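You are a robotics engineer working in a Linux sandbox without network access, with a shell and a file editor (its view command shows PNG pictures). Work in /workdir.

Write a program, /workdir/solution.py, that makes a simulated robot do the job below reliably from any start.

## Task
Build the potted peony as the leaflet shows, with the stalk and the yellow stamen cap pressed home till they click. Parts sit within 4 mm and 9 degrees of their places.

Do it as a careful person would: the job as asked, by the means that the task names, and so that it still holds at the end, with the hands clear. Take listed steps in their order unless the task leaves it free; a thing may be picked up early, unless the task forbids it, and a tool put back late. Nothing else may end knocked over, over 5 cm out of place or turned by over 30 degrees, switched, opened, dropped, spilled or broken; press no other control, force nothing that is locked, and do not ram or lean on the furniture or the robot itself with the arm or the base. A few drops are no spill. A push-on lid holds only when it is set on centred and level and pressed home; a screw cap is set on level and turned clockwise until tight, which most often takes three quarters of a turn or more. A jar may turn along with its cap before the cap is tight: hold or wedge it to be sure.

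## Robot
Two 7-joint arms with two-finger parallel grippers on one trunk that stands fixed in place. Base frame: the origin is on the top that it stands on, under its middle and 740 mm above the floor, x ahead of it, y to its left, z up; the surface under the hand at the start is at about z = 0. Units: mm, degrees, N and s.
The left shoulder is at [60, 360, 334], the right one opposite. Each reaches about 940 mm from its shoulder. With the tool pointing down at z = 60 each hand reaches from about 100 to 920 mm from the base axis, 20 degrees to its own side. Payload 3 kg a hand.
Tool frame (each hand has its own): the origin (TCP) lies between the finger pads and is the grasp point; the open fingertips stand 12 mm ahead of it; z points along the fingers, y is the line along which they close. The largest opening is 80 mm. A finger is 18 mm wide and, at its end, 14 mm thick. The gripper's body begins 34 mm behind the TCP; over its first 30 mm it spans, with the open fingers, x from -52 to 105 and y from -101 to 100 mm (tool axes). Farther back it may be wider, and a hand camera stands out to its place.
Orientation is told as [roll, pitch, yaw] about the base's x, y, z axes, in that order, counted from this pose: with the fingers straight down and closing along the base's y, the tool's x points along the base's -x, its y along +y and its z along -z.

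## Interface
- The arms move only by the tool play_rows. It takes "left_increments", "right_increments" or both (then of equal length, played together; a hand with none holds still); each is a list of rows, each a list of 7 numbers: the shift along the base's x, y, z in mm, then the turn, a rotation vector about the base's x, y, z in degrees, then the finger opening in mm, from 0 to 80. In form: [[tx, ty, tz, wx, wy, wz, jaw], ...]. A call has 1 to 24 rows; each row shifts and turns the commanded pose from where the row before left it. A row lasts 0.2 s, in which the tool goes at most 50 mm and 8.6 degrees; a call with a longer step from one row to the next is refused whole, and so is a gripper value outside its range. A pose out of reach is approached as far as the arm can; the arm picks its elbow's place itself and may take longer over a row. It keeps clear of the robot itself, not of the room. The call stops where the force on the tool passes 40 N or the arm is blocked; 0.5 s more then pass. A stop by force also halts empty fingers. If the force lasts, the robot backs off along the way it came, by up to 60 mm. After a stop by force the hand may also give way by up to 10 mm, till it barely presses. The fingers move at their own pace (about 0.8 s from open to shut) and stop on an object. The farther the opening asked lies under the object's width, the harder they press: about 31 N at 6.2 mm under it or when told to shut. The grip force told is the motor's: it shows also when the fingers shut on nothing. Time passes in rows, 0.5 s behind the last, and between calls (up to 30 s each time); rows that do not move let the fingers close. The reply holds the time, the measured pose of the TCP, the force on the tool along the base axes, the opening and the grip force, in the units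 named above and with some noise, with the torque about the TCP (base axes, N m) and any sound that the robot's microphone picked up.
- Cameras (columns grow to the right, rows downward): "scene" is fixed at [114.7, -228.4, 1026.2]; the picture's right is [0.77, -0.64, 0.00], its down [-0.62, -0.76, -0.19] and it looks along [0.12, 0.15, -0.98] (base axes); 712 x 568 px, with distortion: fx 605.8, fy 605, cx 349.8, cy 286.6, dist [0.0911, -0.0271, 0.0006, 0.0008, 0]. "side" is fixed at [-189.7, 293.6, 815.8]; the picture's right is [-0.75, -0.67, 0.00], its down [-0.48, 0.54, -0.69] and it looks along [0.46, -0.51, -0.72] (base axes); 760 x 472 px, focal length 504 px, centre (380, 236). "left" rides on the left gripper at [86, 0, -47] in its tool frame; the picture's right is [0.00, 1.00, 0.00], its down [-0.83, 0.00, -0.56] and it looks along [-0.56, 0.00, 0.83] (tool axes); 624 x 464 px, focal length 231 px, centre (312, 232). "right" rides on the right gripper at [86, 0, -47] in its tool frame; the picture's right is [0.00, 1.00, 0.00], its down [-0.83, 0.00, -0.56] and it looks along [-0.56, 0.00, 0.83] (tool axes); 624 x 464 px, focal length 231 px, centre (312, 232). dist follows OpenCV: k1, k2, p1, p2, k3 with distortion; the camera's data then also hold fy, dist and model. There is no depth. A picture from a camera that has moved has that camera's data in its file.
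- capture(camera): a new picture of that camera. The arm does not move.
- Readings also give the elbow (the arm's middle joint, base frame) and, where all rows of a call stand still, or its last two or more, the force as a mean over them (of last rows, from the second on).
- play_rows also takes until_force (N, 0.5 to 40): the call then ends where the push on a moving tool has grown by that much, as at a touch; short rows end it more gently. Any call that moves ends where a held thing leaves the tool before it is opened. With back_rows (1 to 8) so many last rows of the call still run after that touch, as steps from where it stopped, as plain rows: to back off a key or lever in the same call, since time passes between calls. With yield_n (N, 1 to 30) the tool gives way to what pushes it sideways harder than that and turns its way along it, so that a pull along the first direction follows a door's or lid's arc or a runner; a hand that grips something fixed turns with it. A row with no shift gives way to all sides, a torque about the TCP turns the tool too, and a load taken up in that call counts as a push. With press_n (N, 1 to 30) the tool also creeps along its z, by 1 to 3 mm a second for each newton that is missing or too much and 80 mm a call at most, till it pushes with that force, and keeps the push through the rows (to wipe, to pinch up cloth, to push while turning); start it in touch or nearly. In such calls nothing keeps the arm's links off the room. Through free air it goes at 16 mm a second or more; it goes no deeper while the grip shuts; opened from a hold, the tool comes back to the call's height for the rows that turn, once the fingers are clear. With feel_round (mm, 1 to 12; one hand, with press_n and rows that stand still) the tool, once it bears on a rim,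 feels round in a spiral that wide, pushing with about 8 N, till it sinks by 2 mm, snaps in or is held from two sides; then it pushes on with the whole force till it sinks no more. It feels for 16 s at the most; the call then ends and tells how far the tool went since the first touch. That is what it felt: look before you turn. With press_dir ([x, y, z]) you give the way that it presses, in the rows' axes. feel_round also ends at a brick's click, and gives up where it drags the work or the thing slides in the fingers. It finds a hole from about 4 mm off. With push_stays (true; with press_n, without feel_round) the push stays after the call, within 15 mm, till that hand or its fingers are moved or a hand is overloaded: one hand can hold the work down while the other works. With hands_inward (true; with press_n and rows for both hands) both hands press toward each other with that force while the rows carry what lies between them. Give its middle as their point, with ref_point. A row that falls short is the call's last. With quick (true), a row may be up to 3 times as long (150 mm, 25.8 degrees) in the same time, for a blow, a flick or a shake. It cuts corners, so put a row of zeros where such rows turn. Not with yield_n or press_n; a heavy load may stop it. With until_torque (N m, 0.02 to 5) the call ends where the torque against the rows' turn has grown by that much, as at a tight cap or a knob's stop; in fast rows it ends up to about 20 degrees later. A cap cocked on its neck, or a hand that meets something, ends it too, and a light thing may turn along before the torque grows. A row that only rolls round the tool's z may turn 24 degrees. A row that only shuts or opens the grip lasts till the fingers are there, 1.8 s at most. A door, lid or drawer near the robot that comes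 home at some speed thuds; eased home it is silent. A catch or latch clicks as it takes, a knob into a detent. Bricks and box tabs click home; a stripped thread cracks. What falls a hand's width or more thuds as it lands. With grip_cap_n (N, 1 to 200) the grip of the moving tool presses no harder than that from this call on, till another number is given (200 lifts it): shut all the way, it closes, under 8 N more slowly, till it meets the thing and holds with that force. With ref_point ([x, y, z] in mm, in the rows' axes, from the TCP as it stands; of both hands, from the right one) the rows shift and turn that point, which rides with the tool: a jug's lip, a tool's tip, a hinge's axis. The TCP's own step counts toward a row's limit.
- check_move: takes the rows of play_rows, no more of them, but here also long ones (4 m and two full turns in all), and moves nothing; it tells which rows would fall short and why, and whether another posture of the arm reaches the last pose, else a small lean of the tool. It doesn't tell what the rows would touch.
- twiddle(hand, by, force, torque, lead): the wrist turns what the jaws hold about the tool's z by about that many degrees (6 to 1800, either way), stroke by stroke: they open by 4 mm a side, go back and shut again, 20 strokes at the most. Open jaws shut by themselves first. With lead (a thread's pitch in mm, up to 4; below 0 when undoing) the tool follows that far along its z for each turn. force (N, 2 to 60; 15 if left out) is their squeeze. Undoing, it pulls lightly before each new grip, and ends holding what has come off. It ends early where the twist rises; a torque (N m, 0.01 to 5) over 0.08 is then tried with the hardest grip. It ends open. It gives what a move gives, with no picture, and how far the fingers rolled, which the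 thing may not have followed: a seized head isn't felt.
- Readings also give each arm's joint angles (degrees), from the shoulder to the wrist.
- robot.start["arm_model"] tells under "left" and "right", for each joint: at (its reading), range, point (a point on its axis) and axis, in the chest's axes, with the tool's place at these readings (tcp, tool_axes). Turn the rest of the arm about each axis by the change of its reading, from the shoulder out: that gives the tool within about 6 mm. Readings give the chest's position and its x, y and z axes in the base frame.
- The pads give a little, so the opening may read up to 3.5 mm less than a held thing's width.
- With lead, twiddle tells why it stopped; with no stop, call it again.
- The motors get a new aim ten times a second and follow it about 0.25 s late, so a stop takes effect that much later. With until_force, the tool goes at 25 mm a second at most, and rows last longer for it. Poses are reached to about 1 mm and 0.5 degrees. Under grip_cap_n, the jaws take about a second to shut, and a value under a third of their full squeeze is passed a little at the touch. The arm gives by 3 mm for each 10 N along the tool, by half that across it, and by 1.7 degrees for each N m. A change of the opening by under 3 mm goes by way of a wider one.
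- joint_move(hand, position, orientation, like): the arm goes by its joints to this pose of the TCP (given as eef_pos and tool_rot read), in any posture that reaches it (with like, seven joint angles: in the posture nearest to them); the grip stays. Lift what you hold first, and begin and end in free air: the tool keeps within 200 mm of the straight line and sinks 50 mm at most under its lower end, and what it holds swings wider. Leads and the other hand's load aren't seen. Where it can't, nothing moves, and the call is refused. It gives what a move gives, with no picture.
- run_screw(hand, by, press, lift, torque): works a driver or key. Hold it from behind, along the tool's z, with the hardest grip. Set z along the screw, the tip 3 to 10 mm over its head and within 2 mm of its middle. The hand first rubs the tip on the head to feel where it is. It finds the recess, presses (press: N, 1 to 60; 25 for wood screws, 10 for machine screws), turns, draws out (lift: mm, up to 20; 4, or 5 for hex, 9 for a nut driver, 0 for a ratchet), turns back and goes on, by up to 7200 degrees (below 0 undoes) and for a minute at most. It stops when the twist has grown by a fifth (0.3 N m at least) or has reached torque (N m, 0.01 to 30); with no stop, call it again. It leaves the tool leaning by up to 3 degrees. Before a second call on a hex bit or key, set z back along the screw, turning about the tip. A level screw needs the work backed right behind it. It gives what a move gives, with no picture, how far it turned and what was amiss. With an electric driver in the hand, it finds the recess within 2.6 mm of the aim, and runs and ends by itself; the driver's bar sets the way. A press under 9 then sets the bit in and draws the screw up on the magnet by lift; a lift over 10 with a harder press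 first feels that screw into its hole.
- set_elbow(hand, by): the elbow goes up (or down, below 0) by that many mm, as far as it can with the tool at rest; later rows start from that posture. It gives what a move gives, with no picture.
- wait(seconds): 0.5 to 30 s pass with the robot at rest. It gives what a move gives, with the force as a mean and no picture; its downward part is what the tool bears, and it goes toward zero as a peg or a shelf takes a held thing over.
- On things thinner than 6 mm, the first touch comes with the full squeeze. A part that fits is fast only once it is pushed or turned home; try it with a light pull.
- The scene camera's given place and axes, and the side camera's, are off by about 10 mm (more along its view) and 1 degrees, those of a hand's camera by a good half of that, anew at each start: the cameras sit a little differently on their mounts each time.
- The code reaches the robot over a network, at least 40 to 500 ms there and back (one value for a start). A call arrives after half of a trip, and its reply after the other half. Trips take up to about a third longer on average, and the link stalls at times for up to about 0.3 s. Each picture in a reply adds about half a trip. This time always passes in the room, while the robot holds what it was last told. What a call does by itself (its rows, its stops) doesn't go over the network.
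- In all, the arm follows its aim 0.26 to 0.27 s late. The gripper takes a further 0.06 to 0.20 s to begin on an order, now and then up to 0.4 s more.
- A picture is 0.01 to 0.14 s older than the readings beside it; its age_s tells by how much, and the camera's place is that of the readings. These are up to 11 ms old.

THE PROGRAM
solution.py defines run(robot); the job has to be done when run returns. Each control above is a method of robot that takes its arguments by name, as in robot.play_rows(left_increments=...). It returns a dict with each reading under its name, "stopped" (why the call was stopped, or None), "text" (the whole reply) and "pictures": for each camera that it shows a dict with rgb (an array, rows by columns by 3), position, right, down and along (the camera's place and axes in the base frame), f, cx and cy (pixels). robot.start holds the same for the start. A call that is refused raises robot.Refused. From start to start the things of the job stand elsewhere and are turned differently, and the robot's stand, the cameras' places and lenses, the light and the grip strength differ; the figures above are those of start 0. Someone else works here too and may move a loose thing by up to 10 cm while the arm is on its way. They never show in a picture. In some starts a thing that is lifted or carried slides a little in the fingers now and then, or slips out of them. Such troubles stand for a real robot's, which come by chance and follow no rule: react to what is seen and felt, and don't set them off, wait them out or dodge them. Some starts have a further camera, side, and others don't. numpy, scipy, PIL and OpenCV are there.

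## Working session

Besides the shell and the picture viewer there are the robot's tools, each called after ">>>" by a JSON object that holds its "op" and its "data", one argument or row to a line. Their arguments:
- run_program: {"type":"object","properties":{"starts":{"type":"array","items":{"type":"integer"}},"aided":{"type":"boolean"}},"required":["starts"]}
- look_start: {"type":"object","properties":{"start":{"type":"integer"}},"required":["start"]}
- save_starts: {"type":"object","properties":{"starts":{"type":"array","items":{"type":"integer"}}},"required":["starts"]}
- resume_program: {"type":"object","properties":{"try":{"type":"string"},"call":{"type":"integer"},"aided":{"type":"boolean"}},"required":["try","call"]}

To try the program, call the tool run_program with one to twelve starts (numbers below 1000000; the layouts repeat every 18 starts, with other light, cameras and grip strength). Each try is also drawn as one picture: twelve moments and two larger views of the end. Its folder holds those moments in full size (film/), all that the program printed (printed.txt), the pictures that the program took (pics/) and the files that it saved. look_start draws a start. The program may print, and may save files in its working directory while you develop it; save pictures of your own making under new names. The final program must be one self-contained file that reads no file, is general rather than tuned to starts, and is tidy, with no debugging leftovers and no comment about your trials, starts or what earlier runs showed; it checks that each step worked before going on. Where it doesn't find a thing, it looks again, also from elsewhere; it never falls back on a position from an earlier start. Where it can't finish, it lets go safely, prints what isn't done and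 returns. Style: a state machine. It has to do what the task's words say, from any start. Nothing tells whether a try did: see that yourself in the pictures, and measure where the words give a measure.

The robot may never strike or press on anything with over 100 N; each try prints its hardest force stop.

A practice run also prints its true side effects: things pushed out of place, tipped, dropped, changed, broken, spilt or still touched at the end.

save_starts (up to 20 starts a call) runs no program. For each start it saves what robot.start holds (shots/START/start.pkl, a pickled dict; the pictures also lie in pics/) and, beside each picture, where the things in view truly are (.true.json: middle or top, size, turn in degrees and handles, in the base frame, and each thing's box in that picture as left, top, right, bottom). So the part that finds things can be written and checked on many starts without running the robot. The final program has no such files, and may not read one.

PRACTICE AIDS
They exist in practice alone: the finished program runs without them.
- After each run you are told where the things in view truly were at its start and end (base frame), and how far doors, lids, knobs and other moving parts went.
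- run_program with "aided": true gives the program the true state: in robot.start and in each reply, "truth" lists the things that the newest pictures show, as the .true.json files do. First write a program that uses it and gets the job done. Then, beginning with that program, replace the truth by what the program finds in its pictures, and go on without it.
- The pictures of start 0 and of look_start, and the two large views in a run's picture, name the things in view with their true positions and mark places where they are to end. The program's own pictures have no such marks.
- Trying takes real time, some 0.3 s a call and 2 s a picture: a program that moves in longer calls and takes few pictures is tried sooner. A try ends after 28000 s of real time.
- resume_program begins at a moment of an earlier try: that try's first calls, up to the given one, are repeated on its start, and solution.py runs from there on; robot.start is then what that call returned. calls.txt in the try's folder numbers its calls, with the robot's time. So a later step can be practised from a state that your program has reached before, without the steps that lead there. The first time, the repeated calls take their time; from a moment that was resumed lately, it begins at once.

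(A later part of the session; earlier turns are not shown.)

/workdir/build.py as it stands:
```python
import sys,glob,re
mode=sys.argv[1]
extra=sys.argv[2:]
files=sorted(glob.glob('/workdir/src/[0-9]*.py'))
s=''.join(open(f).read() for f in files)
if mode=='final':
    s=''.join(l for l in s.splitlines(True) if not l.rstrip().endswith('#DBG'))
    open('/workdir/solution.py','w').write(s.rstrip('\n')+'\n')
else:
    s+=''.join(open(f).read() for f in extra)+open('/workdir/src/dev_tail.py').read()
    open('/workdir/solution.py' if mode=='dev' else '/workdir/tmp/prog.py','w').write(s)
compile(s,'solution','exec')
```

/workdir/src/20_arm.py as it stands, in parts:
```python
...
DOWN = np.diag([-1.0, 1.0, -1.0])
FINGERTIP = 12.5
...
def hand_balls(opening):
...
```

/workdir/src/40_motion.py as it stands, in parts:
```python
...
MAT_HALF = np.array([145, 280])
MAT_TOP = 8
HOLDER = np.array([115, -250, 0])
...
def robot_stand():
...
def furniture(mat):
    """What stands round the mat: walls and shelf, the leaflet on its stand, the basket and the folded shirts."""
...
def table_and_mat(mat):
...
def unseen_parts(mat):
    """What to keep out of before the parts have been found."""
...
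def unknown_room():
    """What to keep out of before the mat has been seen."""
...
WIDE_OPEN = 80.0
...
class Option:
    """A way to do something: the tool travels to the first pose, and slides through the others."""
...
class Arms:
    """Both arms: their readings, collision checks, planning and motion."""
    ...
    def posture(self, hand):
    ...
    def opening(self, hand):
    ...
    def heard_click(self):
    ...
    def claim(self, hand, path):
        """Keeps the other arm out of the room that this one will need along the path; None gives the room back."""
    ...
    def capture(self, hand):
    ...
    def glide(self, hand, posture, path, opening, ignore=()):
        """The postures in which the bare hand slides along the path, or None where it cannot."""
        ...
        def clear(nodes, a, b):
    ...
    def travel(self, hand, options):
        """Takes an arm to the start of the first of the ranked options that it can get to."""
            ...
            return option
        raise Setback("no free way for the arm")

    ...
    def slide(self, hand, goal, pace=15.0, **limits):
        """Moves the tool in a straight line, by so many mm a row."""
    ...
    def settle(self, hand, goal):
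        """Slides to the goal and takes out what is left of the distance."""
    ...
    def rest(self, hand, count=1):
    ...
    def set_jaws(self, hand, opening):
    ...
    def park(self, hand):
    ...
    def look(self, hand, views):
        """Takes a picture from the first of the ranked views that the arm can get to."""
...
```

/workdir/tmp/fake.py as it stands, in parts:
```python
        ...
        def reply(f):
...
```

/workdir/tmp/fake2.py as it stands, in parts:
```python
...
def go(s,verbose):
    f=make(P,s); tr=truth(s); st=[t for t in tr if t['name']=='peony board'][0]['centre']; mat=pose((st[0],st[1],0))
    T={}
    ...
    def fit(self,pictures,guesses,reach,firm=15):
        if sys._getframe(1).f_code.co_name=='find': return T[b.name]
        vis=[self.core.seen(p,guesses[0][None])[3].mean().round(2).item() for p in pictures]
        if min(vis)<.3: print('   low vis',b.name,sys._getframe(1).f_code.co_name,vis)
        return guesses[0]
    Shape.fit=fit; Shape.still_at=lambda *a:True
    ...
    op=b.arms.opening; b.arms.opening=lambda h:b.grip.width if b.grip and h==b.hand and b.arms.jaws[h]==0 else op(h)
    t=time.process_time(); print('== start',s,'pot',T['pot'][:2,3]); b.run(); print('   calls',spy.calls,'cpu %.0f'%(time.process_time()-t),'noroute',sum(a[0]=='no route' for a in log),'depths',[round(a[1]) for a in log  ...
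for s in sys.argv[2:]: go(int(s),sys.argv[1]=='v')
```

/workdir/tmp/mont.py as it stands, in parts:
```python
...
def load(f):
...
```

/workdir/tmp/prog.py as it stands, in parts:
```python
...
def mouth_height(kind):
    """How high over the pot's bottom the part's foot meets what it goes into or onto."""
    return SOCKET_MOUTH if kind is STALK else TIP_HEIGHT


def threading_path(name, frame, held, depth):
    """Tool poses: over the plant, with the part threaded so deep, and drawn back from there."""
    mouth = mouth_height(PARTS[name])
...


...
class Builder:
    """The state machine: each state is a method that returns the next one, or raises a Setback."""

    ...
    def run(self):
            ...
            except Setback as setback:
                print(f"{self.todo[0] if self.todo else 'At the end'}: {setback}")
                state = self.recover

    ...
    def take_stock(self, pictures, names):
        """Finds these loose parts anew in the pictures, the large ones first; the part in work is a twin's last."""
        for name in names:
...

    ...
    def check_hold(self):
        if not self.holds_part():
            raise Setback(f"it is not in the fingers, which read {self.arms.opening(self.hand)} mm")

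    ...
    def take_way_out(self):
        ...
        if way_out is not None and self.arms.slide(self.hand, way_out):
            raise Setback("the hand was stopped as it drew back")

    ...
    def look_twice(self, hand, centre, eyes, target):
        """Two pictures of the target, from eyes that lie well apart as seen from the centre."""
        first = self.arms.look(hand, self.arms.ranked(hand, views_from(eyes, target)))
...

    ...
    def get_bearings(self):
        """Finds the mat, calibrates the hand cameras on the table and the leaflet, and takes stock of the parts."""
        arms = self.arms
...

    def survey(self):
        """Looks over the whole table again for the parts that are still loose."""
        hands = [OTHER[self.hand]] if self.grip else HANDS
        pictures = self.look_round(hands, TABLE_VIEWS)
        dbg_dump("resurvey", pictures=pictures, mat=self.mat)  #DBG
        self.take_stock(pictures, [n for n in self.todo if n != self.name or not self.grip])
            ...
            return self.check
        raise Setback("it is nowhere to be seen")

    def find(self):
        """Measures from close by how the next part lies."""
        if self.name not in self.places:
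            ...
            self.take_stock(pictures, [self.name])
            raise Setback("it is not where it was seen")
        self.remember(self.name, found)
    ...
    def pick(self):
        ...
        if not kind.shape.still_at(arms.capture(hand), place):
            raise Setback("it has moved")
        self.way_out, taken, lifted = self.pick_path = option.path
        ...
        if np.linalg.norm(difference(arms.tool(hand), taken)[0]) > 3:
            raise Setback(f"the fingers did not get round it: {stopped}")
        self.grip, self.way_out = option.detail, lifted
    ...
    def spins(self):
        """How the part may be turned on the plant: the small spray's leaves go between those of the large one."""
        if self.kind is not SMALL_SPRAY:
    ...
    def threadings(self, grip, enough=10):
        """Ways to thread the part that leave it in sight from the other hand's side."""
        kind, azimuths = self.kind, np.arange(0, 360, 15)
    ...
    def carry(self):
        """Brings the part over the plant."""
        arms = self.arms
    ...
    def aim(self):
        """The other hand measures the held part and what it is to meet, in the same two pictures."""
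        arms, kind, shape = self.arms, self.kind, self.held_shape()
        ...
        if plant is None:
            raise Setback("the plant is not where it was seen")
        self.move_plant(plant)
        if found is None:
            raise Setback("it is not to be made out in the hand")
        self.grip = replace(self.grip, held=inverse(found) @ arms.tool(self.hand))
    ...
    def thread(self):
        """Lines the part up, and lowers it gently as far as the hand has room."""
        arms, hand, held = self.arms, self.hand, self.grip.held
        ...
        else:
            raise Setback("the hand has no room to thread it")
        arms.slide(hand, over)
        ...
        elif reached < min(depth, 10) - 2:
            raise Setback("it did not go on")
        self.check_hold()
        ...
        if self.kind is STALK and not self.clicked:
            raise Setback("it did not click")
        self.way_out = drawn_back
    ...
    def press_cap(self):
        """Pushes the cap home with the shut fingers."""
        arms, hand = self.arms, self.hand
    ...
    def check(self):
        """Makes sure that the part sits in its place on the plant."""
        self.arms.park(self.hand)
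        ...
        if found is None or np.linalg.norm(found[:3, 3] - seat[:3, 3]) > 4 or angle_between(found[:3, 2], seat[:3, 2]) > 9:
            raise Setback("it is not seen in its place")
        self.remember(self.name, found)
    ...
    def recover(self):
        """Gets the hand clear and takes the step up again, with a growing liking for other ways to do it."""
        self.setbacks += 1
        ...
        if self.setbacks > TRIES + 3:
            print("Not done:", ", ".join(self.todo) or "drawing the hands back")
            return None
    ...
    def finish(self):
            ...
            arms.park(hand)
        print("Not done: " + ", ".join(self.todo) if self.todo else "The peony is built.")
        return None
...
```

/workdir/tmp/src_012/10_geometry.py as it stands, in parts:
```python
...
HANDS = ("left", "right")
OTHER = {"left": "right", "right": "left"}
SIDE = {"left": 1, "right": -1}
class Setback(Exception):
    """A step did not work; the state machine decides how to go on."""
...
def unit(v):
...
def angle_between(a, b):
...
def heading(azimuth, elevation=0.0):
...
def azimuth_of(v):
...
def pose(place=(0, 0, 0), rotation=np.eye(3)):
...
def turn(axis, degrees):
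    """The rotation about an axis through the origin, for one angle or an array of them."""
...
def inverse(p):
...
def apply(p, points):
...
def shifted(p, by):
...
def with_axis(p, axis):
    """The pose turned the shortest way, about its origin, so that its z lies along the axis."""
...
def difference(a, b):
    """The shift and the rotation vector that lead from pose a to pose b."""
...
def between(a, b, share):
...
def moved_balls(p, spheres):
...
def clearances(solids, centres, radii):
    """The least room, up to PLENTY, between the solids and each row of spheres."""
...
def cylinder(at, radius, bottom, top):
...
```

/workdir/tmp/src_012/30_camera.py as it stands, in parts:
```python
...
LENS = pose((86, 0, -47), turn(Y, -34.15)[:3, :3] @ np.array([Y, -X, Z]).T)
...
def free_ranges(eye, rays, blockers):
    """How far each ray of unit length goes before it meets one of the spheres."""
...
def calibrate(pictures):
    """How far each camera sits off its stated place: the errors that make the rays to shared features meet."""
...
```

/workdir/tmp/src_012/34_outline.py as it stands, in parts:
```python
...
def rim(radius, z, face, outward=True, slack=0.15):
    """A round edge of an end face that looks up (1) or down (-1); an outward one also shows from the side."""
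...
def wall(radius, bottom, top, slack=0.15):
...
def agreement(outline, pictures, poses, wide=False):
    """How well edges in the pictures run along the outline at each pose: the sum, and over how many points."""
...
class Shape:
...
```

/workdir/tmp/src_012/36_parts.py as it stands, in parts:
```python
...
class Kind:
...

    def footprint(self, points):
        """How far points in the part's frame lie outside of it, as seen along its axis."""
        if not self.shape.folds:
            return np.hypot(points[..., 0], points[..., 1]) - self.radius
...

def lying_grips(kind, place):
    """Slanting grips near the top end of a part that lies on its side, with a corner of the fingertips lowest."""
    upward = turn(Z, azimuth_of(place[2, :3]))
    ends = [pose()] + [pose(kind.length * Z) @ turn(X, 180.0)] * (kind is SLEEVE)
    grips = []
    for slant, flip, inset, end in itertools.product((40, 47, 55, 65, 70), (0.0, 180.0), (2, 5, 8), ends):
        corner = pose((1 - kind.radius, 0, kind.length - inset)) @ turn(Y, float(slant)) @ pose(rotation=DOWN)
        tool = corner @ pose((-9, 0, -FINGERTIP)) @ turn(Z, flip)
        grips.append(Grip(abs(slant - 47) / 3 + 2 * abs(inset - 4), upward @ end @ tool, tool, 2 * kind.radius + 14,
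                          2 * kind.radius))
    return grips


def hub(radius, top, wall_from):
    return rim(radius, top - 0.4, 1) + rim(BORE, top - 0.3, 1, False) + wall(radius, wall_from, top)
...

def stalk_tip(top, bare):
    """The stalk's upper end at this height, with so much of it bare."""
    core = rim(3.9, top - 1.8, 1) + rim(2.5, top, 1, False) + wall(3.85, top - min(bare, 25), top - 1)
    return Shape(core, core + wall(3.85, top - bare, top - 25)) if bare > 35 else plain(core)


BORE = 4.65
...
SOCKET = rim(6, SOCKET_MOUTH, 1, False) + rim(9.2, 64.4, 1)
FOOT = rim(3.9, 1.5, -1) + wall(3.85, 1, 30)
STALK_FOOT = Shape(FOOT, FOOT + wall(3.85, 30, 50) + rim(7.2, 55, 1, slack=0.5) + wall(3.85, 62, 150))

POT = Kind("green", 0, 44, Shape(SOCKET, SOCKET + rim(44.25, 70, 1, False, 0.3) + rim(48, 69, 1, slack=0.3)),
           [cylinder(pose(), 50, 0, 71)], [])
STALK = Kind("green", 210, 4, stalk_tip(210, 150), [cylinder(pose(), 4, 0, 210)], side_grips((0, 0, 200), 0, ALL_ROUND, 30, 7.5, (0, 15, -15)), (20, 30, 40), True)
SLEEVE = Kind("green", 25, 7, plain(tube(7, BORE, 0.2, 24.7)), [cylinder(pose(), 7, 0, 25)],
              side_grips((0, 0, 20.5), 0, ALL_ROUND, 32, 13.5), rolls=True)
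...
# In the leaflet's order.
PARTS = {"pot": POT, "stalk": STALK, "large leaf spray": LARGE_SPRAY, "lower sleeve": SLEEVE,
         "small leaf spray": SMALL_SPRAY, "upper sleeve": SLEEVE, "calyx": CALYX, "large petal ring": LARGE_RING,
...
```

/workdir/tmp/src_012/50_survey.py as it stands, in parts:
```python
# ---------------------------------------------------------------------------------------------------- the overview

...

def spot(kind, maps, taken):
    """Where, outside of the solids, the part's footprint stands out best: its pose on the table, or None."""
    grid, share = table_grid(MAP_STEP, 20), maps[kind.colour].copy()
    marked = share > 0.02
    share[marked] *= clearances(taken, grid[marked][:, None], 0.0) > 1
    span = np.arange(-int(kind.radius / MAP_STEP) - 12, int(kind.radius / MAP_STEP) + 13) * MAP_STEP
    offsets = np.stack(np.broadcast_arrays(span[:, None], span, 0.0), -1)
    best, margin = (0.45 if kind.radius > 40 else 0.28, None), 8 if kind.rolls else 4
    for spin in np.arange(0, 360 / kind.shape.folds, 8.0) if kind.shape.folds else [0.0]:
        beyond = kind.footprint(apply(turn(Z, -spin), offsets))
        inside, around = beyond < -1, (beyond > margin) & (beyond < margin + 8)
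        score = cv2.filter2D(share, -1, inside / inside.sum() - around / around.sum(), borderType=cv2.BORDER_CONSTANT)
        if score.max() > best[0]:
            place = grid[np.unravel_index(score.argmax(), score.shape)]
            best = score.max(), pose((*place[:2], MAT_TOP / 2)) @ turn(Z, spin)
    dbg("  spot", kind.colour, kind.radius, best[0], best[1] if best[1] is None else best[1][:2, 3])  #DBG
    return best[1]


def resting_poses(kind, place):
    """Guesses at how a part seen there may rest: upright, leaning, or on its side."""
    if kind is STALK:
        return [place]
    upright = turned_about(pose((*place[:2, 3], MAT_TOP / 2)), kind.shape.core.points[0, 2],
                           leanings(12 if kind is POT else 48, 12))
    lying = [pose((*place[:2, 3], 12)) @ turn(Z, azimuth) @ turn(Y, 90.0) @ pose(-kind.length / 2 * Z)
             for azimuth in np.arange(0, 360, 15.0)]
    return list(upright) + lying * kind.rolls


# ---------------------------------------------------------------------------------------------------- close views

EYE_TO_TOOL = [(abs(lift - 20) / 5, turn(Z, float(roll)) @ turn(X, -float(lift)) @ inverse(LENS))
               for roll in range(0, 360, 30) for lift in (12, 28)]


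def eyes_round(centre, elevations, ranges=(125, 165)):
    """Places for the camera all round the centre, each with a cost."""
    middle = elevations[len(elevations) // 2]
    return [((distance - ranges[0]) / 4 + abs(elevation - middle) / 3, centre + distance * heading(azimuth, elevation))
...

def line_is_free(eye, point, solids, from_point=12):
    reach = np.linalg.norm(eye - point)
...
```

```bash
cd /workdir; cat > tmp/ed.py <<'E'
def sub(f,a,b,n=1):
    f='/workdir/src/'+f; s=open(f).read(); assert s.count(a)>=1,(f,a); open(f,'w').write(s.replace(a,b) if n==0 else s.replace(a,b,n))
def cut(f,a,b,new):
    f='/workdir/src/'+f; s=open(f).read(); i=s.index(a); j=s.index(b,i) if b else len(s); open(f,'w').write(s[:i]+new+s[j:])
E
python3 - <<'E'
exec(open('/workdir/tmp/ed.py').read())
f='36_parts.py'
sub(f,'''        """How far points in the part's frame lie outside of it, as seen along its axis."""
''','''        """How far points lie outside of the part, as seen from above; a long one lies along x."""
        if self is STALK:
            return np.hypot(np.maximum(np.abs(points[..., 0]) - self.length / 2, 0), points[..., 1]) - self.radius
''')
cut(f,'def lying_grips','def hub(','''def lying_grips(kind, place):
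    """Grips on a part that lies on its side, slanting from its top end, with a corner of the fingertips lowest."""
    upward = turn(Z, azimuth_of(place[2, :3]))
    ends = [pose()] + [pose(kind.length * Z) @ turn(X, 180.0)] * (kind is SLEEVE)
    grips = []
    for slant, flip, inset, end in itertools.product((43, 47, 55, 65, 78, 90), (0.0, 180.0), (2, 5, 8), ends):
        corner = pose((1 - kind.radius, 0, kind.length - inset)) @ turn(Y, float(slant)) @ pose(rotation=DOWN)
        tool = corner @ pose((-9 * (slant < 90), 0, -FINGERTIP)) @ turn(Z, flip)
        grips.append(Grip(abs(slant - 47) / 3 + 2 * abs(inset - 4), upward @ end @ tool, tool, 2 * kind.radius + 14,
                          2 * kind.radius))
    return grips


''')
cut(f,'def stalk_tip','BORE =','''def stalk_tip(top, bare):
    """The stalk's upper end at this height, with so much of it bare."""
    return rim(3.9, top - 1.8, 1) + rim(2.5, top, 1, False) + wall(3.85, top - bare, top - 1)


''')
cut(f,'FOOT = rim','POT = Kind','''FOOT, TIP = rim(3.9, 1.5, -1) + wall(3.85, 1, 30), stalk_tip(210, 25)
SHAFT = wall(3.85, 30, 50) + rim(7.2, 55, 1, slack=0.5) + wall(3.85, 62, 150)
STALK_FOOT = Shape(FOOT, FOOT + SHAFT)

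''')
cut(f,'STALK = Kind','SLEEVE = Kind','''STALK = Kind("green", 210, 4, Shape(TIP, TIP + wall(3.85, 150, 185) + SHAFT), [cylinder(pose(), 4, 0, 210)],
             side_grips((0, 0, 200), 0, ALL_ROUND, 30, 7.5, (0, 15, -15)), (20, 30, 40), True)
''')
f='50_survey.py'
cut(f,'def spot(','# ------------------------------------------------------------------------------------------------'+'---- close views','''def spot(kind, maps, taken):
    """Where, outside of the solids, the part's footprint stands out best: its pose on the table, or None."""
    grid, share = table_grid(MAP_STEP, 20), maps[kind.colour].copy()
    marked = share > 0.02
    share[marked] *= clearances(taken, grid[marked][:, None], 0.0) > 1
    half = int(max(kind.radius, kind.length / 2) / MAP_STEP) + 12
    span = np.arange(-half, half + 1) * MAP_STEP
    offsets = np.stack(np.broadcast_arrays(span[:, None], span, 0.0), -1)
    best, margin = (0.45 if kind.radius > 40 else 0.28, None), 8 if kind.rolls else 4
    spins = np.arange(0, 360 / kind.shape.folds, 8.0) if kind.shape.folds else [0.0]
    for spin in np.arange(0, 180, 2.5) if kind is STALK else spins:
        beyond = kind.footprint(apply(turn(Z, -spin), offsets))
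        inside, around = beyond < -1, (beyond > margin) & (beyond < margin + 8)
        score = cv2.filter2D(share, -1, inside / inside.sum() - around / around.sum(), borderType=cv2.BORDER_CONSTANT)
        if score.max() > best[0]:
            place = grid[np.unravel_index(score.argmax(), score.shape)]
            best = score.max(), pose((*place[:2], MAT_TOP / 2)) @ turn(Z, spin)
    dbg("  spot", kind.colour, kind.radius, best[0], best[1] if best[1] is None else best[1][:2, 3])  #DBG
    return best[1]


def on_its_side(kind, middle, azimuth):
    return pose(middle) @ turn(Z, float(azimuth)) @ turn(Y, 90.0) @ pose(-kind.length / 2 * Z)


def lies(place):
    return angle_between(place[:3, 2], Z) > 60


def resting_poses(kind, place):
    """Guesses at how a part seen there may rest: upright, leaning, or on its side."""
    x, y, _ = kind.middle(place)
    if kind is STALK:
        return [place] + [on_its_side(kind, (x, y, 10), azimuth_of(-place[:3, 2]))] * int(lies(place))
    upright = turned_about(pose((x, y, MAT_TOP / 2)), kind.shape.core.points[0, 2], leanings(12 if kind is POT else 48, 12))
    return list(upright) + [on_its_side(kind, (x, y, 12), azimuth) for azimuth in range(0, 360, 15)] * kind.rolls


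''')
sub('36_parts.py','''    def footprint(self''','''    def middle(self, place):
        return apply(place, self.length / 2 * Z)

    def footprint(self''')
E
cat > src/60_builder.py <<'E'
# ---------------------------------------------------------------------------------------------------- the job

HOVER = 62
APPROACH = 50
LIFT = 58
DEPTHS = (35, 25, 18, 13, 9.5, 7, 5)
TOUCH = 3.0
PRESS = 14.0
LEVEL = 2.5
TRIES = 10


def mouth_height(kind):
    """How high over the pot's bottom the part's foot meets what it goes into or onto."""
    return SOCKET_MOUTH if kind is STALK else TIP_HEIGHT


def threading_path(name, frame, held, depth):
    """Tool poses: over the plant, with the part threaded so deep, and drawn back from there."""
    mouth = mouth_height(PARTS[name])
    over, threaded = [frame @ pose((mouth + height) * Z) @ held for height in (HOVER, -depth)]
    return [over, threaded, threaded @ pose(-APPROACH * Z)]


def threading_depths(name):
    room = mouth_height(PARTS[name]) - seat_height(name)
    return [room] if name == "stalk" else [depth for depth in DEPTHS if depth <= room]


def share_in_sight(eye, points, blockers):
    rays = points - eye
    return np.mean(free_ranges(eye, unit(rays), blockers) > np.linalg.norm(rays, axis=1))


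def tilt_of(place):
    return angle_between(place[:3, 2], Z)


class Builder:
    """The state machine: each state is a method that returns the next one, or raises a Setback."""

    def __init__(self, robot):
        self.arms = Arms(robot)
        self.todo = list(PARTS)
        self.mat = None
        self.casts = {}
        self.places = {}
        self.hand = HANDS[0]
        self.grip = None
        self.taken_from = None
        self.way_out = None
        self.released = False
        self.clicked = False
        self.setbacks = 0

    def run(self):
        state = self.get_bearings
        while state:
            try:
                dbg_state(self, state)  #DBG
                state = state()
            except Setback as setback:
                print(f"{self.todo[0] if self.todo else 'At the end'}: {setback}")
                state = self.recover

    # what is known

    @property
    def name(self):
        return self.todo[0]

    @property
    def kind(self):
        return PARTS[self.name]

    @property
    def plant(self):
        return self.places["pot"]

    @property
    def built(self):
        return [name for name in PARTS if name not in self.todo]

    def remember(self, name, place, slop=0.0):
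        if name == "pot" and tilt_of(place) < LEVEL:
            place = with_axis(place @ pose(SOCKET_MOUTH * Z), Z) @ pose(-SOCKET_MOUTH * Z)
        self.places[name], self.arms.things[name] = place, PARTS[name].solids(place, slop)

    def forget(self, name):
        self.places.pop(name, None)
        self.arms.things.pop(name, None)

    def move_plant(self, found, height):
        """Shifts the plant so that its axis, at this height, lies where that of the found pose does."""
        shift = apply(found, height * Z) - apply(self.plant, height * Z)
        for name in self.built:
            self.remember(name, shifted(self.places[name], shift))

    def take_stock(self, pictures, names):
        """Finds these loose parts anew in the pictures, the large ones first; the part in work is a twin's last."""
        for name in names:
            self.forget(name)
        maps = {}
        for name in sorted(names, key=lambda n: (n != "pot", -PARTS[n].radius - PARTS[n].length / 8, n == self.name)):
            kind = PARTS[name]
            height = 68 if kind is POT else 10 if kind is STALK else 28 if kind.colour in ("pale", "pink") else 18
            if height not in maps:
                screens = [moved_balls(self.places[n], PARTS[n].spheres()) + [0, 0, 0, 3]
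                           for n in {"pot", *self.built} if n in self.places]
                maps[height] = colour_maps(pictures, self.casts, height, np.concatenate([np.zeros((0, 4))] + screens))
            taken = furniture(self.mat) + robot_stand() + [cylinder(self.mat @ pose(HOLDER), 28, 0, 100)]
            taken += [s for n, p in self.places.items() for s in PARTS[n].solids(p, 8)]
            place = spot(kind, maps[height], taken)
            if kind is STALK and place is None:
                self.remember(name, self.mat @ pose(HOLDER + MAT_TOP * Z), 12)
            elif kind is STALK:
                self.remember(name, on_its_side(kind, place[:3, 3] + 6 * Z, azimuth_of(place[:3, 0])), 7)
            elif place is not None:
                self.remember(name, place, 7)

    def holds_part(self):
        return self.grip is not None and abs(self.arms.opening(self.hand) - self.grip.width) < 3.5 + 0.15 * self.grip.width

    def check_hold(self):
        if not self.holds_part():
            raise Setback(f"it is not in the fingers, which read {self.arms.opening(self.hand)} mm")

    def hold(self, grip):
        self.grip = grip
        self.arms.load[self.hand] = moved_balls(inverse(grip.held), self.kind.spheres())

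    def let_go(self):
        self.arms.set_jaws(self.hand, self.grip.opening)
        self.arms.load[self.hand], self.grip = np.zeros((0, 4)), None

    def take_way_out(self):
        way_out, self.way_out = self.way_out, None
        if way_out is not None and self.arms.slide(self.hand, way_out):
            raise Setback("the hand was stopped as it drew back")

    def hands_from(self, first):
        """Both hands, one after the other, each with the other one parked; after some setbacks, the other way round."""
        for hand in (first, OTHER[first])[::1 if self.setbacks % 6 < 3 else -1]:
            self.arms.park(OTHER[hand])
            yield hand

    # looking

    def look_round(self, hands, views):
        pictures = []
        for hand in hands:
            self.arms.park(OTHER[hand])
            for options in survey_views(hand, self.mat, views):
                ranked = self.arms.ranked(hand, options)
                if ranked:
                    pictures.append(self.arms.look(hand, ranked))
        return pictures

    def look_twice(self, hand, centre, eyes, target):
        """Two pictures of the target, from eyes that lie well apart as seen from the centre."""
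        first = self.arms.look(hand, self.arms.ranked(hand, views_from(eyes, target)))
        return [first, self.arms.look(hand, self.arms.ranked(hand, views_from(apart_from(first, centre, eyes), target)))]

    def look_closely(self, hand, centre, elevations, ignore):
        solids = self.arms.solids(ignore)
        eyes = [(cost, eye) for cost, eye in eyes_round(centre, elevations) if line_is_free(eye, centre, solids)]
        return self.look_twice(hand, centre, eyes, centre)

    # ways to take and to put

    def takings(self, hand, place, enough=10):
        """Ways for the hand to take the part from this place."""
        lift = LIFT * (place[:3, 2] if self.kind is STALK and not lies(place) else Z)
        options = []
        for grip in lying_grips(self.kind, place) if lies(place) else self.kind.grips:
            tool = place @ grip.taken
            options.append(Option(grip.cost + angle_between(tool[:3, 2], -Z) / 4,
                                  [tool @ pose(-APPROACH * Z), tool, shifted(tool, lift)], grip.opening, grip))
        return self.arms.ranked(hand, options, [self.name], enough)

    def good_takings(self, hand, place):
        """The best few ways to take the part in which it can also be threaded."""
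        good = (option for option in self.takings(hand, place, 16) if self.threadings(hand, option.detail, 1))
        return list(itertools.islice(good, 3))

    def spins(self):
        """How the part may be turned on the plant: the small spray's leaves go between those of the large one."""
        if self.kind is not SMALL_SPRAY:
            return np.arange(0, 360, 15.0)
        return azimuth_of((inverse(self.plant) @ self.places["large leaf spray"])[:3, 0]) + np.array([60, 180, 300])

    def held_shape(self):
        return STALK_FOOT if self.kind is STALK else self.kind.shape

    def threadings(self, hand, grip, enough=10):
        """Ways to thread the part that leave it in sight from the other hand's side."""
        azimuths = np.arange(0, 360, 15)
        core, holder = self.held_shape().core.points, moved_balls(grip.held, hand_balls(grip.width))
        eyes = core.mean(0) + 125 * heading(azimuths, self.kind.sight[1])
        roomy = (cdist(eyes, holder[:, :3]) - holder[:, 3]).min(1) > 45
        sight = np.array([share_in_sight(eye, core, holder) for eye in eyes]) * roomy
        options = []
        for spin in self.spins():
            frame = self.plant @ turn(Z, spin)
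            facing = np.maximum(0, heading(azimuths + azimuth_of(frame[:3, 0])) @ (-SIDE[hand] * Y)) ** 2
            for k, depth in enumerate(threading_depths(self.name)):
                options.append(Option(8 * k - 40 * facing @ sight / facing.sum(),
                                      threading_path(self.name, frame, grip.held, depth), grip.opening))
        return self.arms.ranked(hand, options, enough=enough)

    def puttings(self):
        """Ways to put the held part down where the mat has room: upright if that can be done, or where it was."""
        kind = self.kind
        steps = [np.arange(kind.radius + 25 - half, half - kind.radius - 24, 20) for half in MAT_HALF]
        spots = apply(self.mat, np.stack(np.meshgrid(*steps, [MAT_TOP]), -1).reshape(-1, 3))
        others = self.arms.room[2:] + [s for shape in self.arms.things.values() for s in shape]
        room = clearances(others, spots[:, None] + 20 * Z, kind.radius + 60.0)
        costs = np.linalg.norm(spots - [360, 140 * SIDE[self.hand], 0], axis=1) / 12 - room / 2
        places = [(200, self.taken_from)]
        for k, spin in itertools.product([k for k in np.argsort(costs)[:6] if room[k] > -45], range(0, 360, 30)):
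            if kind is not STALK:
                places.append((costs[k], pose(spots[k]) @ turn(Z, float(spin))))
            if kind.rolls:
                rolled = azimuth_of(self.grip.held[:3, 3] - 100 * self.grip.held[:3, 2])
                places.append((costs[k] + 60, on_its_side(kind, spots[k] + kind.radius * Z, spin) @ turn(Z, 180 - rolled)))
        options = []
        for cost, place in places:
            tool = place @ self.grip.held
            options.append(Option(cost, [shifted(tool, LIFT * Z), tool, tool @ pose(-APPROACH * Z)], self.grip.opening, place))
        return self.arms.ranked(self.hand, options, enough=24)

    def put_down(self, options):
        option = self.arms.travel(self.hand, options)
        self.way_out, down, drawn_back = option.path
        self.arms.slide(self.hand, shifted(down, 10 * Z))
        self.arms.slide(self.hand, down, 2, until_force=TOUCH)
        self.let_go()
        self.remember(self.name, option.detail, 7)
        self.way_out = drawn_back
        self.take_way_out()

    # states

    def get_bearings(self):
        """Finds the mat, calibrates the hand cameras on the table and the leaflet, and takes stock of the parts."""
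        arms = self.arms
        arms.room = unknown_room()
        pictures = [arms.look(hand, arms.ranked(hand, first_views(hand))) for hand in HANDS]
        self.mat = find_mat(pictures)
        arms.room = table_and_mat(self.mat) + furniture(self.mat) + unseen_parts(self.mat)
        pictures += self.look_round(HANDS, TABLE_VIEWS + LEAFLET_VIEWS)
        arms.mount_error = calibrate(pictures)
        for picture in pictures:
            picture.camera = picture.tool @ LENS @ arms.mount_error[picture.hand]
        self.mat = find_mat(pictures)
        arms.room = table_and_mat(self.mat) + furniture(self.mat)
        self.casts = {hand: mat_chroma([p for p in pictures if p.hand == hand], self.mat) for hand in HANDS}
        dbg_dump("survey", pictures=pictures, mat=self.mat)  #DBG
        self.take_stock(pictures, self.todo)
        return self.find

    def survey(self):
        """Looks over the whole table again for the parts that are still loose."""
        pictures = self.look_round(HANDS, TABLE_VIEWS)
        dbg_dump("resurvey", pictures=pictures, mat=self.mat, places=self.places, todo=self.todo)  #DBG
        self.take_stock(pictures, self.todo)
        if self.name in self.places:
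            self.released = False
            return self.find
        if self.kind is POT:
            raise Setback("it is nowhere to be seen")
        return self.check

    def find(self):
        """Measures from close by how the next part lies."""
        if self.name not in self.places:
            return self.survey
        place, kind = self.places[self.name], self.kind
        self.hand = next(self.hands_from(HANDS[bool(place[1, 3] < 0)]))
        height = 12 if lies(place) else kind.shape.core.points[0, 2] + MAT_TOP / 2
        pictures = self.look_closely(self.hand, kind.middle(place) * [1, 1, 0] + height * Z, (52, 63), [self.name])
        found = kind.shape.fit(pictures, resting_poses(kind, place), (15, 15, 9))
        dbg_dump("find", pictures=pictures, name=self.name, guess=place, found=found)  #DBG
        if found is None:
            self.take_stock(pictures, [self.name])
            if self.setbacks % 2:
                self.forget(self.name)
            raise Setback("it is not where it was seen")
        self.remember(self.name, found)
        if kind is not POT:
            return self.pick
        return self.level_pot if tilt_of(found) > LEVEL and self.setbacks < TRIES / 2 else self.next_part

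    def level_pot(self):
        """Pushes a pot that leans on the mat's edge onto the mat or off it, with the fingers low on its wall."""
        arms, pot = self.arms, self.plant
        overhang = np.clip(MAT_TOP / np.tan(np.radians(tilt_of(pot))), 25, 66)
        others, options = [s for name, shape in arms.things.items() if name != "pot" for s in shape], []
        for (turned, push), swerve in itertools.product([(180, overhang - 8), (0, 74 - overhang)], (0, 20, -20, 40, -40)):
            frame = pose((*pot[:2, 3], MAT_TOP + 22)) @ turn(Z, azimuth_of(pot[:3, 2]) + turned + swerve)
            way = push / np.cos(np.radians(swerve))
            room = clearances(others + robot_stand(), apply(frame, [way * X]), 50.0)
            for lean, roll in itertools.product((18, 25, 35), (0.0, 180.0)):
                slant = turn(Y, -float(lean)) @ pose(rotation=DOWN) @ turn(Z, roll) @ pose(-FINGERTIP * Z)
                start, end = [frame @ pose(x * X) @ slant for x in (-78, way - 43)]
                options += [Option(way / 2 - room + abs(swerve) / 2 - turned / 9, [start, end, start], 30.0)] * int(room > 0)
        for self.hand in self.hands_from(self.hand):
            if ranked := arms.ranked(self.hand, options, ["pot"]):
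                arms.set_jaws(self.hand, 30)
                self.way_out, end, _ = arms.travel(self.hand, ranked).path
                arms.slide(self.hand, end, 4, until_force=PRESS)
                dbg("  pushed", difference(end, arms.tool(self.hand))[0], arms.reply[self.hand + "_force"])  #DBG
                self.remember("pot", pose(apply(end, FINGERTIP * Z) * [1, 1, 0] + 43 * unit(end[:3, 2] * [1, 1, 0])), 10)
                self.take_way_out()
                arms.set_jaws(self.hand, WIDE_OPEN)
                self.setbacks += 1
                return self.find
        raise Setback("there is no room to push it level")

    def pick(self):
        """Takes the part with a grip in which it can be threaded or, failing that, moved to a better place."""
        place = self.places[self.name]
        for takings, next_state in (self.good_takings, self.carry), (self.takings, self.move_aside):
            for hand in self.hands_from(self.hand):
                if options := takings(hand, place):
                    self.hand = hand
                    self.take(options, place)
                    return next_state
        raise Setback("neither hand can get at it")

    def take(self, options, place):
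        arms, hand = self.arms, self.hand
        arms.set_jaws(hand, max(option.opening for option in options))
        option = arms.travel(hand, options)
        arms.set_jaws(hand, option.opening)
        arms.rest(hand)
        if not self.kind.shape.still_at(arms.capture(hand), place):
            raise Setback("it has moved")
        self.way_out, taken, lifted = option.path
        arms.settle(hand, between(self.way_out, taken, 0.45))
        stopped = arms.slide(hand, taken, 5, until_force=TOUCH)
        if np.linalg.norm(difference(arms.tool(hand), taken)[0]) > 3:
            raise Setback(f"the fingers did not get round it: {stopped}")
        self.grip, self.way_out, self.taken_from = option.detail, lifted, place
        arms.set_jaws(hand, 0)
        arms.rest(hand)
        dbg("  shut", arms.opening(hand), self.grip.width, difference(taken, arms.tool(hand))[0], angle_between(taken[:3, 2], -Z))  #DBG
        self.check_hold()
        self.forget(self.name)
        self.hold(self.grip)
        self.take_way_out()
        self.check_hold()

    def move_aside(self):
        """Puts the part down so that it can be taken with a better grip."""
        self.arms.park(OTHER[self.hand])
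        options = self.puttings()
        load, self.arms.load[self.hand] = self.arms.load[self.hand], np.zeros((0, 4))
        better = (o for o in options if not lies(o.detail) or self.good_takings(self.hand, o.detail))
        better = list(itertools.islice(better, 3))
        self.arms.load[self.hand] = load
        self.put_down(better or options)
        self.setbacks += 1
        return self.find if self.setbacks < TRIES else self.finish

    def carry(self):
        """Brings the part over the plant."""
        arms = self.arms
        arms.park(OTHER[self.hand])
        options = self.threadings(self.hand, self.grip)
        if not options:
            return self.move_aside
        option = arms.travel(self.hand, options)
        arms.rest(self.hand)
        self.check_hold()
        arms.claim(self.hand, option.path)
        return self.aim

    def aim(self):
        """The other hand measures the held part and what it is to meet, in the same two pictures."""
        arms, kind, shape, tool = self.arms, self.kind, self.held_shape(), self.arms.tool(self.hand)
        part = tool @ inverse(self.grip.held)
        core, mouth = apply(part, shape.core.points), apply(self.plant, mouth_height(kind) * Z)
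        centre = apply(part, shape.core.points[0] * Z)
        holder, body = arms.spheres(self.hand, loaded=False), kind.solids(part, 2)
        eyes = [(cost + 40 * (1 - share), eye) for cost, eye in eyes_round(centre, kind.sight)
                if (share := share_in_sight(eye, core, holder)) > 0.35
                and line_is_free(eye, mouth, body) and share_in_sight(eye, mouth[None], holder)]
        arms.set_jaws(OTHER[self.hand], WIDE_OPEN)
        pictures = self.look_twice(OTHER[self.hand], centre, eyes, (centre + mouth) / 2)
        self.check_hold()
        guide = POT.shape if kind is STALK else plain(stalk_tip(TIP_HEIGHT, min(TIP_HEIGHT - seat_height(self.name), 35)))
        plant = guide.fit(pictures, [self.plant], (15, 15, 3), 0.3)
        swing = min(12, 900 / (np.linalg.norm(centre - tool[:3, 3]) + 1))
        swung = tool @ turn(Y, swing * np.arange(-3, 4)) @ inverse(self.grip.held)
        guesses = np.concatenate([turned_about(p, shape.core.points[0, 2], leanings(12, 12)) for p in swung])
        found = shape.fit(pictures, guesses, (12, 12, 12))
        dbg_aim(self, pictures, part, found, plant)  #DBG
        if plant is None:
            self.move_plant(seek_plant(pictures, self.plant, seat_height(self.name)), 0)
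            raise Setback("the plant is not where it was seen")
        self.move_plant(plant, mouth_height(kind))
        if found is None:
            raise Setback("it is not to be made out in the hand")
        self.hold(replace(self.grip, held=inverse(found) @ arms.tool(self.hand)))
        return self.thread

    def thread(self):
        """Lines the part up, and lowers it gently as far as the hand has room."""
        arms, hand, held = self.arms, self.hand, self.grip.held
        arms.claim(hand, None)
        level = with_axis(arms.tool(hand) @ inverse(held), self.plant[:3, 2])
        spin = azimuth_of((inverse(self.plant) @ level)[:3, 0])
        if self.kind is SMALL_SPRAY:
            spin = min(self.spins(), key=lambda s: angle_between(heading(s), heading(spin)))
        frame = self.plant @ turn(Z, spin)
        for depth in threading_depths(self.name):
            over, threaded, drawn_back = path = threading_path(self.name, frame, held, depth)
            if arms.glide(hand, arms.posture(hand), [arms.tool(hand)] + path, self.grip.opening) is not None:
                break
        else:
            raise Setback("the hand has no room to thread it")
        arms.slide(hand, over)
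        self.way_out = over
        arms.settle(hand, between(over, threaded, (HOVER - 6) / (HOVER + depth)))
        self.check_hold()
        home = mouth_height(self.kind) - seat_height(self.name)
        goal = shifted(threaded, -2 * frame[:3, 2]) if depth == home else threaded
        arms.sounds.clear()
        stopped = arms.slide(hand, goal, 4, until_force=TOUCH)
        reached = depth - difference(threaded, arms.tool(hand))[0] @ frame[:3, 2]
        dbg("  threaded", depth, reached, arms.reply[hand + "_force"], arms.opening(hand))  #DBG
        if self.kind in (STALK, CAP) and stopped and reached > 2.5 and not arms.heard_click():
            arms.slide(hand, goal, 2, until_force=PRESS)
        elif reached < min(depth, 10) - 2:
            raise Setback("it did not go on")
        self.check_hold()
        self.clicked = arms.heard_click()
        if self.kind is STALK and not self.clicked:
            raise Setback("it did not click")
        self.way_out = drawn_back
        self.remember(self.name, frame @ pose(seat_height(self.name) * Z))
        return self.release

    def release(self):
        self.released = True
        self.let_go()
        self.arms.rest(self.hand)
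        self.take_way_out()
        self.clicked = self.clicked or self.arms.heard_click()
        return self.check

    def check(self):
        """Makes sure that the part sits in its place on the plant."""
        kind, seat = self.kind, self.plant @ pose(seat_height(self.name) * Z)
        centre = apply(seat, kind.shape.core.points[0] * Z)
        pictures = self.look_closely(next(self.hands_from(OTHER[self.hand])), centre, kind.sight, [self.name, "stalk"])
        found = kind.shape.fit(pictures, [seat], (12, 12, 4) if kind is STALK else (4, 4, 8))
        dbg_dump("check", pictures=pictures, name=self.name, guess=seat, found=found)  #DBG
        if found is None:
            raise Setback("it is not seen in its place")
        dbg("  seat", apply(inverse(seat), found[:3, 3]), angle_between(found[:3, 2], seat[:3, 2]), azimuth_of(found[:3, 0]))  #DBG
        if kind is CAP and not self.clicked:
            self.remember(self.name, found)
            return self.press_cap
        if kind is STALK:
            self.move_plant(found @ pose(-SOCKET_FLOOR * Z), TIP_HEIGHT)
            seat = self.plant @ pose(SOCKET_FLOOR * Z)
        off = apply(found, kind.shape.core.points[0] * Z) - apply(seat, kind.shape.core.points[0] * Z)
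        if np.linalg.norm(off) > 4 or angle_between(found[:3, 2], seat[:3, 2]) > 9:
            raise Setback("it does not sit in its place")
        self.remember(self.name, seat @ turn(Z, azimuth_of((inverse(seat) @ found)[:3, 0])))
        return self.next_part

    def press_cap(self):
        """Pushes the cap home with the shut fingers."""
        arms, hand = self.arms, self.hand
        top = seat_height(self.name) + CAP.length + FINGERTIP
        paths = [[self.plant @ turn(Z, spin) @ pose((top + height) * Z, DOWN) for height in (APPROACH, -3)]
                 for spin in np.arange(0, 360, 30.0)]
        arms.park(OTHER[hand])
        arms.set_jaws(hand, 0)
        options = arms.ranked(hand, [Option(0, path, 0) for path in paths], ["stalk", self.name])
        self.way_out, pressed = arms.travel(hand, options).path
        arms.settle(hand, between(self.way_out, pressed, 0.6))
        arms.slide(hand, pressed, 2, until_force=PRESS)
        dbg("  pressed", difference(pressed, arms.tool(hand))[0], arms.reply[hand + "_force"])  #DBG
        self.take_way_out()
        self.clicked = arms.heard_click()
        if not self.clicked:
            raise Setback("it did not click")
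        return self.check

    def next_part(self):
        self.todo.pop(0)
        self.released = self.clicked = False
        self.setbacks = self.arms.whim = 0
        return self.find if self.todo else self.finish

    def recover(self):
        """Gets the hand clear and takes the step up again, with a growing liking for other ways to do it."""
        self.setbacks += 1
        self.arms.whim = 5.0 * self.setbacks
        self.arms.claim(self.hand, None)
        if self.setbacks > TRIES + 3:
            print("Not done:", ", ".join(self.todo) or "drawing the hands back")
            return None
        if self.grip and not self.holds_part():
            self.let_go()
        self.take_way_out()
        if self.setbacks > TRIES or not self.todo:
            return self.finish
        if not self.casts:
            return self.get_bearings
        if self.released:
            return self.check if self.setbacks % 3 else self.survey
        if self.grip:
            return self.carry if self.setbacks % 5 or self.kind is STALK else self.move_aside
        return self.find

    def finish(self):
        """Puts down what is still held, and draws both hands away."""
        if self.grip:
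            self.put_down(self.puttings())
        for hand in HANDS:
            self.arms.park(hand)
        print("Not done: " + ", ".join(self.todo) if self.todo else "The peony is built.")
        return None


def run(robot):
    Builder(robot).run()
E
python3 - <<'E'
exec(open('/workdir/tmp/ed.py').read())
sub('50_survey.py','''def line_is_free(''','''def seek_plant(pictures, plant, height):
    """Where the plant, built up to this height, may have been moved to: the pose that suits the pictures best."""
    outline = POT.shape.whole + wall(40, 25, 45, 1.0)
    if height > SOCKET_FLOOR:
        outline += stalk_tip(TIP_HEIGHT, TIP_HEIGHT - height)
    steps = np.arange(-112, 113, 3.5)
    poses = np.array([shifted(plant, (x, y, 0)) for x in steps for y in steps if np.hypot(x, y) < 114])
    total, count = agreement(outline, pictures, poses, wide=True)
    best = np.argmax(total - 0.2 * count)
    dbg("  plant sought", total[best] / max(count[best], 1), count[best], poses[best])  #DBG
    return poses[best] if total[best] > 0.4 * count[best] + 10 else plant


def line_is_free(''')
s=open('/workdir/tmp/fake2.py').read()
s=s.replace("""st=[t for t in tr if t['name']=='peony board'][0]['centre']; mat=pose((st[0],st[1],0))""","""st=(np.array([t for t in tr if t['name']=='leaflet'][0]['centre'])-[260,0,0]); mat=pose((st[0],st[1],0))""")
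s=s.replace("""        if sys._getframe(1).f_code.co_name=='find': return T[b.name]""","""        if sys._getframe(1).f_code.co_name=='find':
            if b.setbacks and (b.name=='pot' or b.taken_from is T[b.name]): T[b.name]=b.places[b.name]; print('   now at',b.name,T[b.name][:3,3],T[b.name][:3,2])
            return T[b.name]""").replace("return guesses[0]","return guesses[21] if len(guesses)==49 else guesses[0]").replace("guesses[0][None]","guesses[21 if len(guesses)==49 else 0][None]")
open('/workdir/tmp/fake2.py','w').write(s)
E
python3 build.py lib; export OMP_NUM_THREADS=1; (timeout 560 python3 tmp/fake2.py q 0 7 2 > tmp/f1.txt 2>&1 &  timeout 560 python3 tmp/fake2.py q 10 1 > tmp/f2.txt 2>&1; wait); cat tmp/f1.txt tmp/f2.txt
```

```text
== start 10 pot [201.16   7.  ]
   now at pot [177.67  15.55   0.  ] [0. 0. 1.]
small leaf spray: no free way for the arm
small leaf spray: no free way for the arm
small leaf spray: no free way for the arm
   now at small leaf spray [225.92 186.03   8.  ] [0. 0. 1.]
upper sleeve: no free way for the arm
upper sleeve: no free way for the arm
upper sleeve: no free way for the arm
upper sleeve: no free way for the arm
calyx: no free way for the arm
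calyx: no free way for the arm
calyx: no free way for the arm
calyx: no free way for the arm
small petal ring: no free way for the arm
small petal ring: no free way for the arm
   low vis small petal ring aim [1.0, 0.25]
stamen cap: no free way for the arm
stamen cap: no free way for the arm
stamen cap: no free way for the arm
   now at stamen cap [312.  18.   8.] [0. 0. 1.]
The peony is built.
   calls 661 cpu 290 noroute 33 depths [29, 35, 35, 35, 35, 35, 35, 35, 25, 18, 7, 7] lean [0, 0, 12, 0, 0, 0, 0, 31, 26, 0, 0, 0]
== start 1 pot [254.  36.]
lower sleeve: neither hand can get at it
lower sleeve: neither hand can get at it
lower sleeve: neither hand can get at it
lower sleeve: neither hand can get at it
lower sleeve: neither hand can get at it
lower sleeve: neither hand can get at it
lower sleeve: neither hand can get at it
lower sleeve: neither hand can get at it
lower sleeve: neither hand can get at it
lower sleeve: neither hand can get at it
lower sleeve: neither hand can get at it
Not done: lower sleeve, small leaf spray, upper sleeve, calyx, large petal ring, medium petal ring, small petal ring, stamen cap
   calls 276 cpu 137 noroute 3 depths [29, 35] lean [0, 0]
```

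```bash
cd /workdir; python3 - <<'E'
exec(open('/workdir/tmp/ed.py').read())
sub('40_motion.py','''        raise Setback("no free way for the arm")''','''        dbg("  options", len(options), hand)  #DBG
        raise Setback("no free way for the arm")''')
E
python3 build.py lib; export OMP_NUM_THREADS=1; (timeout 400 python3 -u tmp/fake2.py v 0 > tmp/f1.txt 2>&1 &  timeout 500 python3 -u -m cProfile -o tmp/prof tmp/fake2.py v 10 > tmp/f2.txt 2>&1; wait); grep -v "in hand\|eyes\|plant\|seat\|shut\|threaded" tmp/f1.txt | tail -12;  grep -B3 "no free way" tmp/f2.txt | grep -v "^--" | cut -c1-70 | head -50; python3 -c "
import pstats; pstats.Stats('/workdir/tmp/prof').sort_stats('cumtime').print_stats(32)" | cut -c1-130 | tail -34
```

```text
[364 c442] carry ['calyx'] left cpu 329
[367 c445] aim ['calyx'] left cpu 330
[370 c449] no route
[370 c449] no route
[370 c449] no route
[370 c449] no route
[370 c449] no route
[370 c449]   options 10 right
calyx: no free way for the arm
[370 c449] recover ['calyx'] left cpu 385
[370 c449] carry ['calyx'] left cpu 385
[374 c453] aim ['calyx'] left cpu 386
[192 c240] release ['small leaf spray'] left cpu 88
[195 c243] check ['small leaf spray'] left cpu 88
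[195 c243]   options 0 left
small leaf spray: no free way for the arm
[195 c243] recover ['small leaf spray'] left cpu 88
[195 c243] check ['small leaf spray'] left cpu 88
[195 c243]   options 0 left
small leaf spray: no free way for the arm
[195 c243] recover ['small leaf spray'] left cpu 88
[195 c243] check ['small leaf spray'] left cpu 88
[195 c243]   options 0 left
small leaf spray: no free way for the arm
[283 c351] no route
[283 c351] no route
[283 c351]   options 3 right
upper sleeve: no free way for the arm
[283 c351] no route
[283 c351] no route
[283 c351]   options 3 right
upper sleeve: no free way for the arm
[283 c351] no route
[283 c351] no route
[283 c351]   options 3 right
upper sleeve: no free way for the arm
[283 c351] no route
[283 c351] no route
[283 c351]   options 3 right
upper sleeve: no free way for the arm
[325 c400] no route
[325 c400] no route
[325 c400]   options 3 right
calyx: no free way for the arm
[325 c400] no route
[325 c400] no route
[325 c400]   options 3 right
calyx: no free way for the arm
[325 c400] no route
[325 c400] no route
[325 c400]   options 3 right
calyx: no free way for the arm
[325 c400] no route
[325 c400] no route
[325 c400]   options 3 right
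calyx: no free way for the arm
[422 c516] aim ['small petal ring'] right cpu 184
[424 c519] no route
[424 c519]   options 1 left
small petal ring: no free way for the arm
[427 c522] aim ['small petal ring'] right cpu 207
[429 c525] no route
    543/1    0.057    0.000  305.483  305.483 {built-in method builtins.exec}
        1    0.000    0.000  305.483  305.483 tmp/fake2.py:1(<module>)
        1    0.001    0.001  303.939  303.939 tmp/fake2.py:13(go)
        1    0.031    0.031  303.924  303.924 <string>:1309(run)
    10457   10.025    0.001  189.804    0.018 <string>:887(gaps)
      179    0.005    0.000  161.812    0.904 <string>:1020(travel)
      196    1.845    0.009  159.585    0.814 <string>:950(route)
       38    0.071    0.002  158.637    4.175 <string>:1412(look_twice)
     7105    0.675    0.000  126.120    0.018 <string>:955(clear)
       14    0.014    0.001  126.117    9.008 <string>:1632(aim)
      213    0.489    0.002  117.026    0.549 <string>:933(ranked)
    17922   21.515    0.001  112.987    0.006 <string>:882(room_to_other)
     6034    0.382    0.000  107.834    0.018 <string>:913(with_posture)
      110    0.001    0.000   94.675    0.861 <string>:1076(look)
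       22    0.003    0.000   73.515    3.342 <string>:1706(check)
    20935   19.741    0.001   73.286    0.004 <string>:125(clearances)
   307382   17.313    0.000   69.213    0.000 <string>:59(turn)
       73    0.003    0.000   61.951    0.849 <string>:1070(park)
    28527    5.634    0.000   58.096    0.002 <string>:268(body)
    30850    4.222    0.000   55.309    0.002 <string>:207(frames)
       86    0.001    0.000   53.637    0.624 <string>:1394(hands_from)
  117/116    0.000    0.000   53.361    0.460 {built-in method builtins.next}
    39032   44.116    0.001   44.116    0.001 {built-in method scipy.spatial._distance_pybind.cdist_euclidean}
    18056    0.274    0.000   43.759    0.002 <string>:842(spheres)
     7465    0.434    0.000   43.029    0.006 <string>:875(hand_gaps)
       24    0.008    0.000   41.426    1.726 <string>:1417(look_closely)
   195541   18.044    0.000   30.381    0.000 <string>:118(distance)
       12    0.001    0.000   29.887    2.491 <string>:1573(pick)
  1319838   25.578    0.000   25.578    0.000 {method 'reduce' of 'numpy.ufunc' objects}
```

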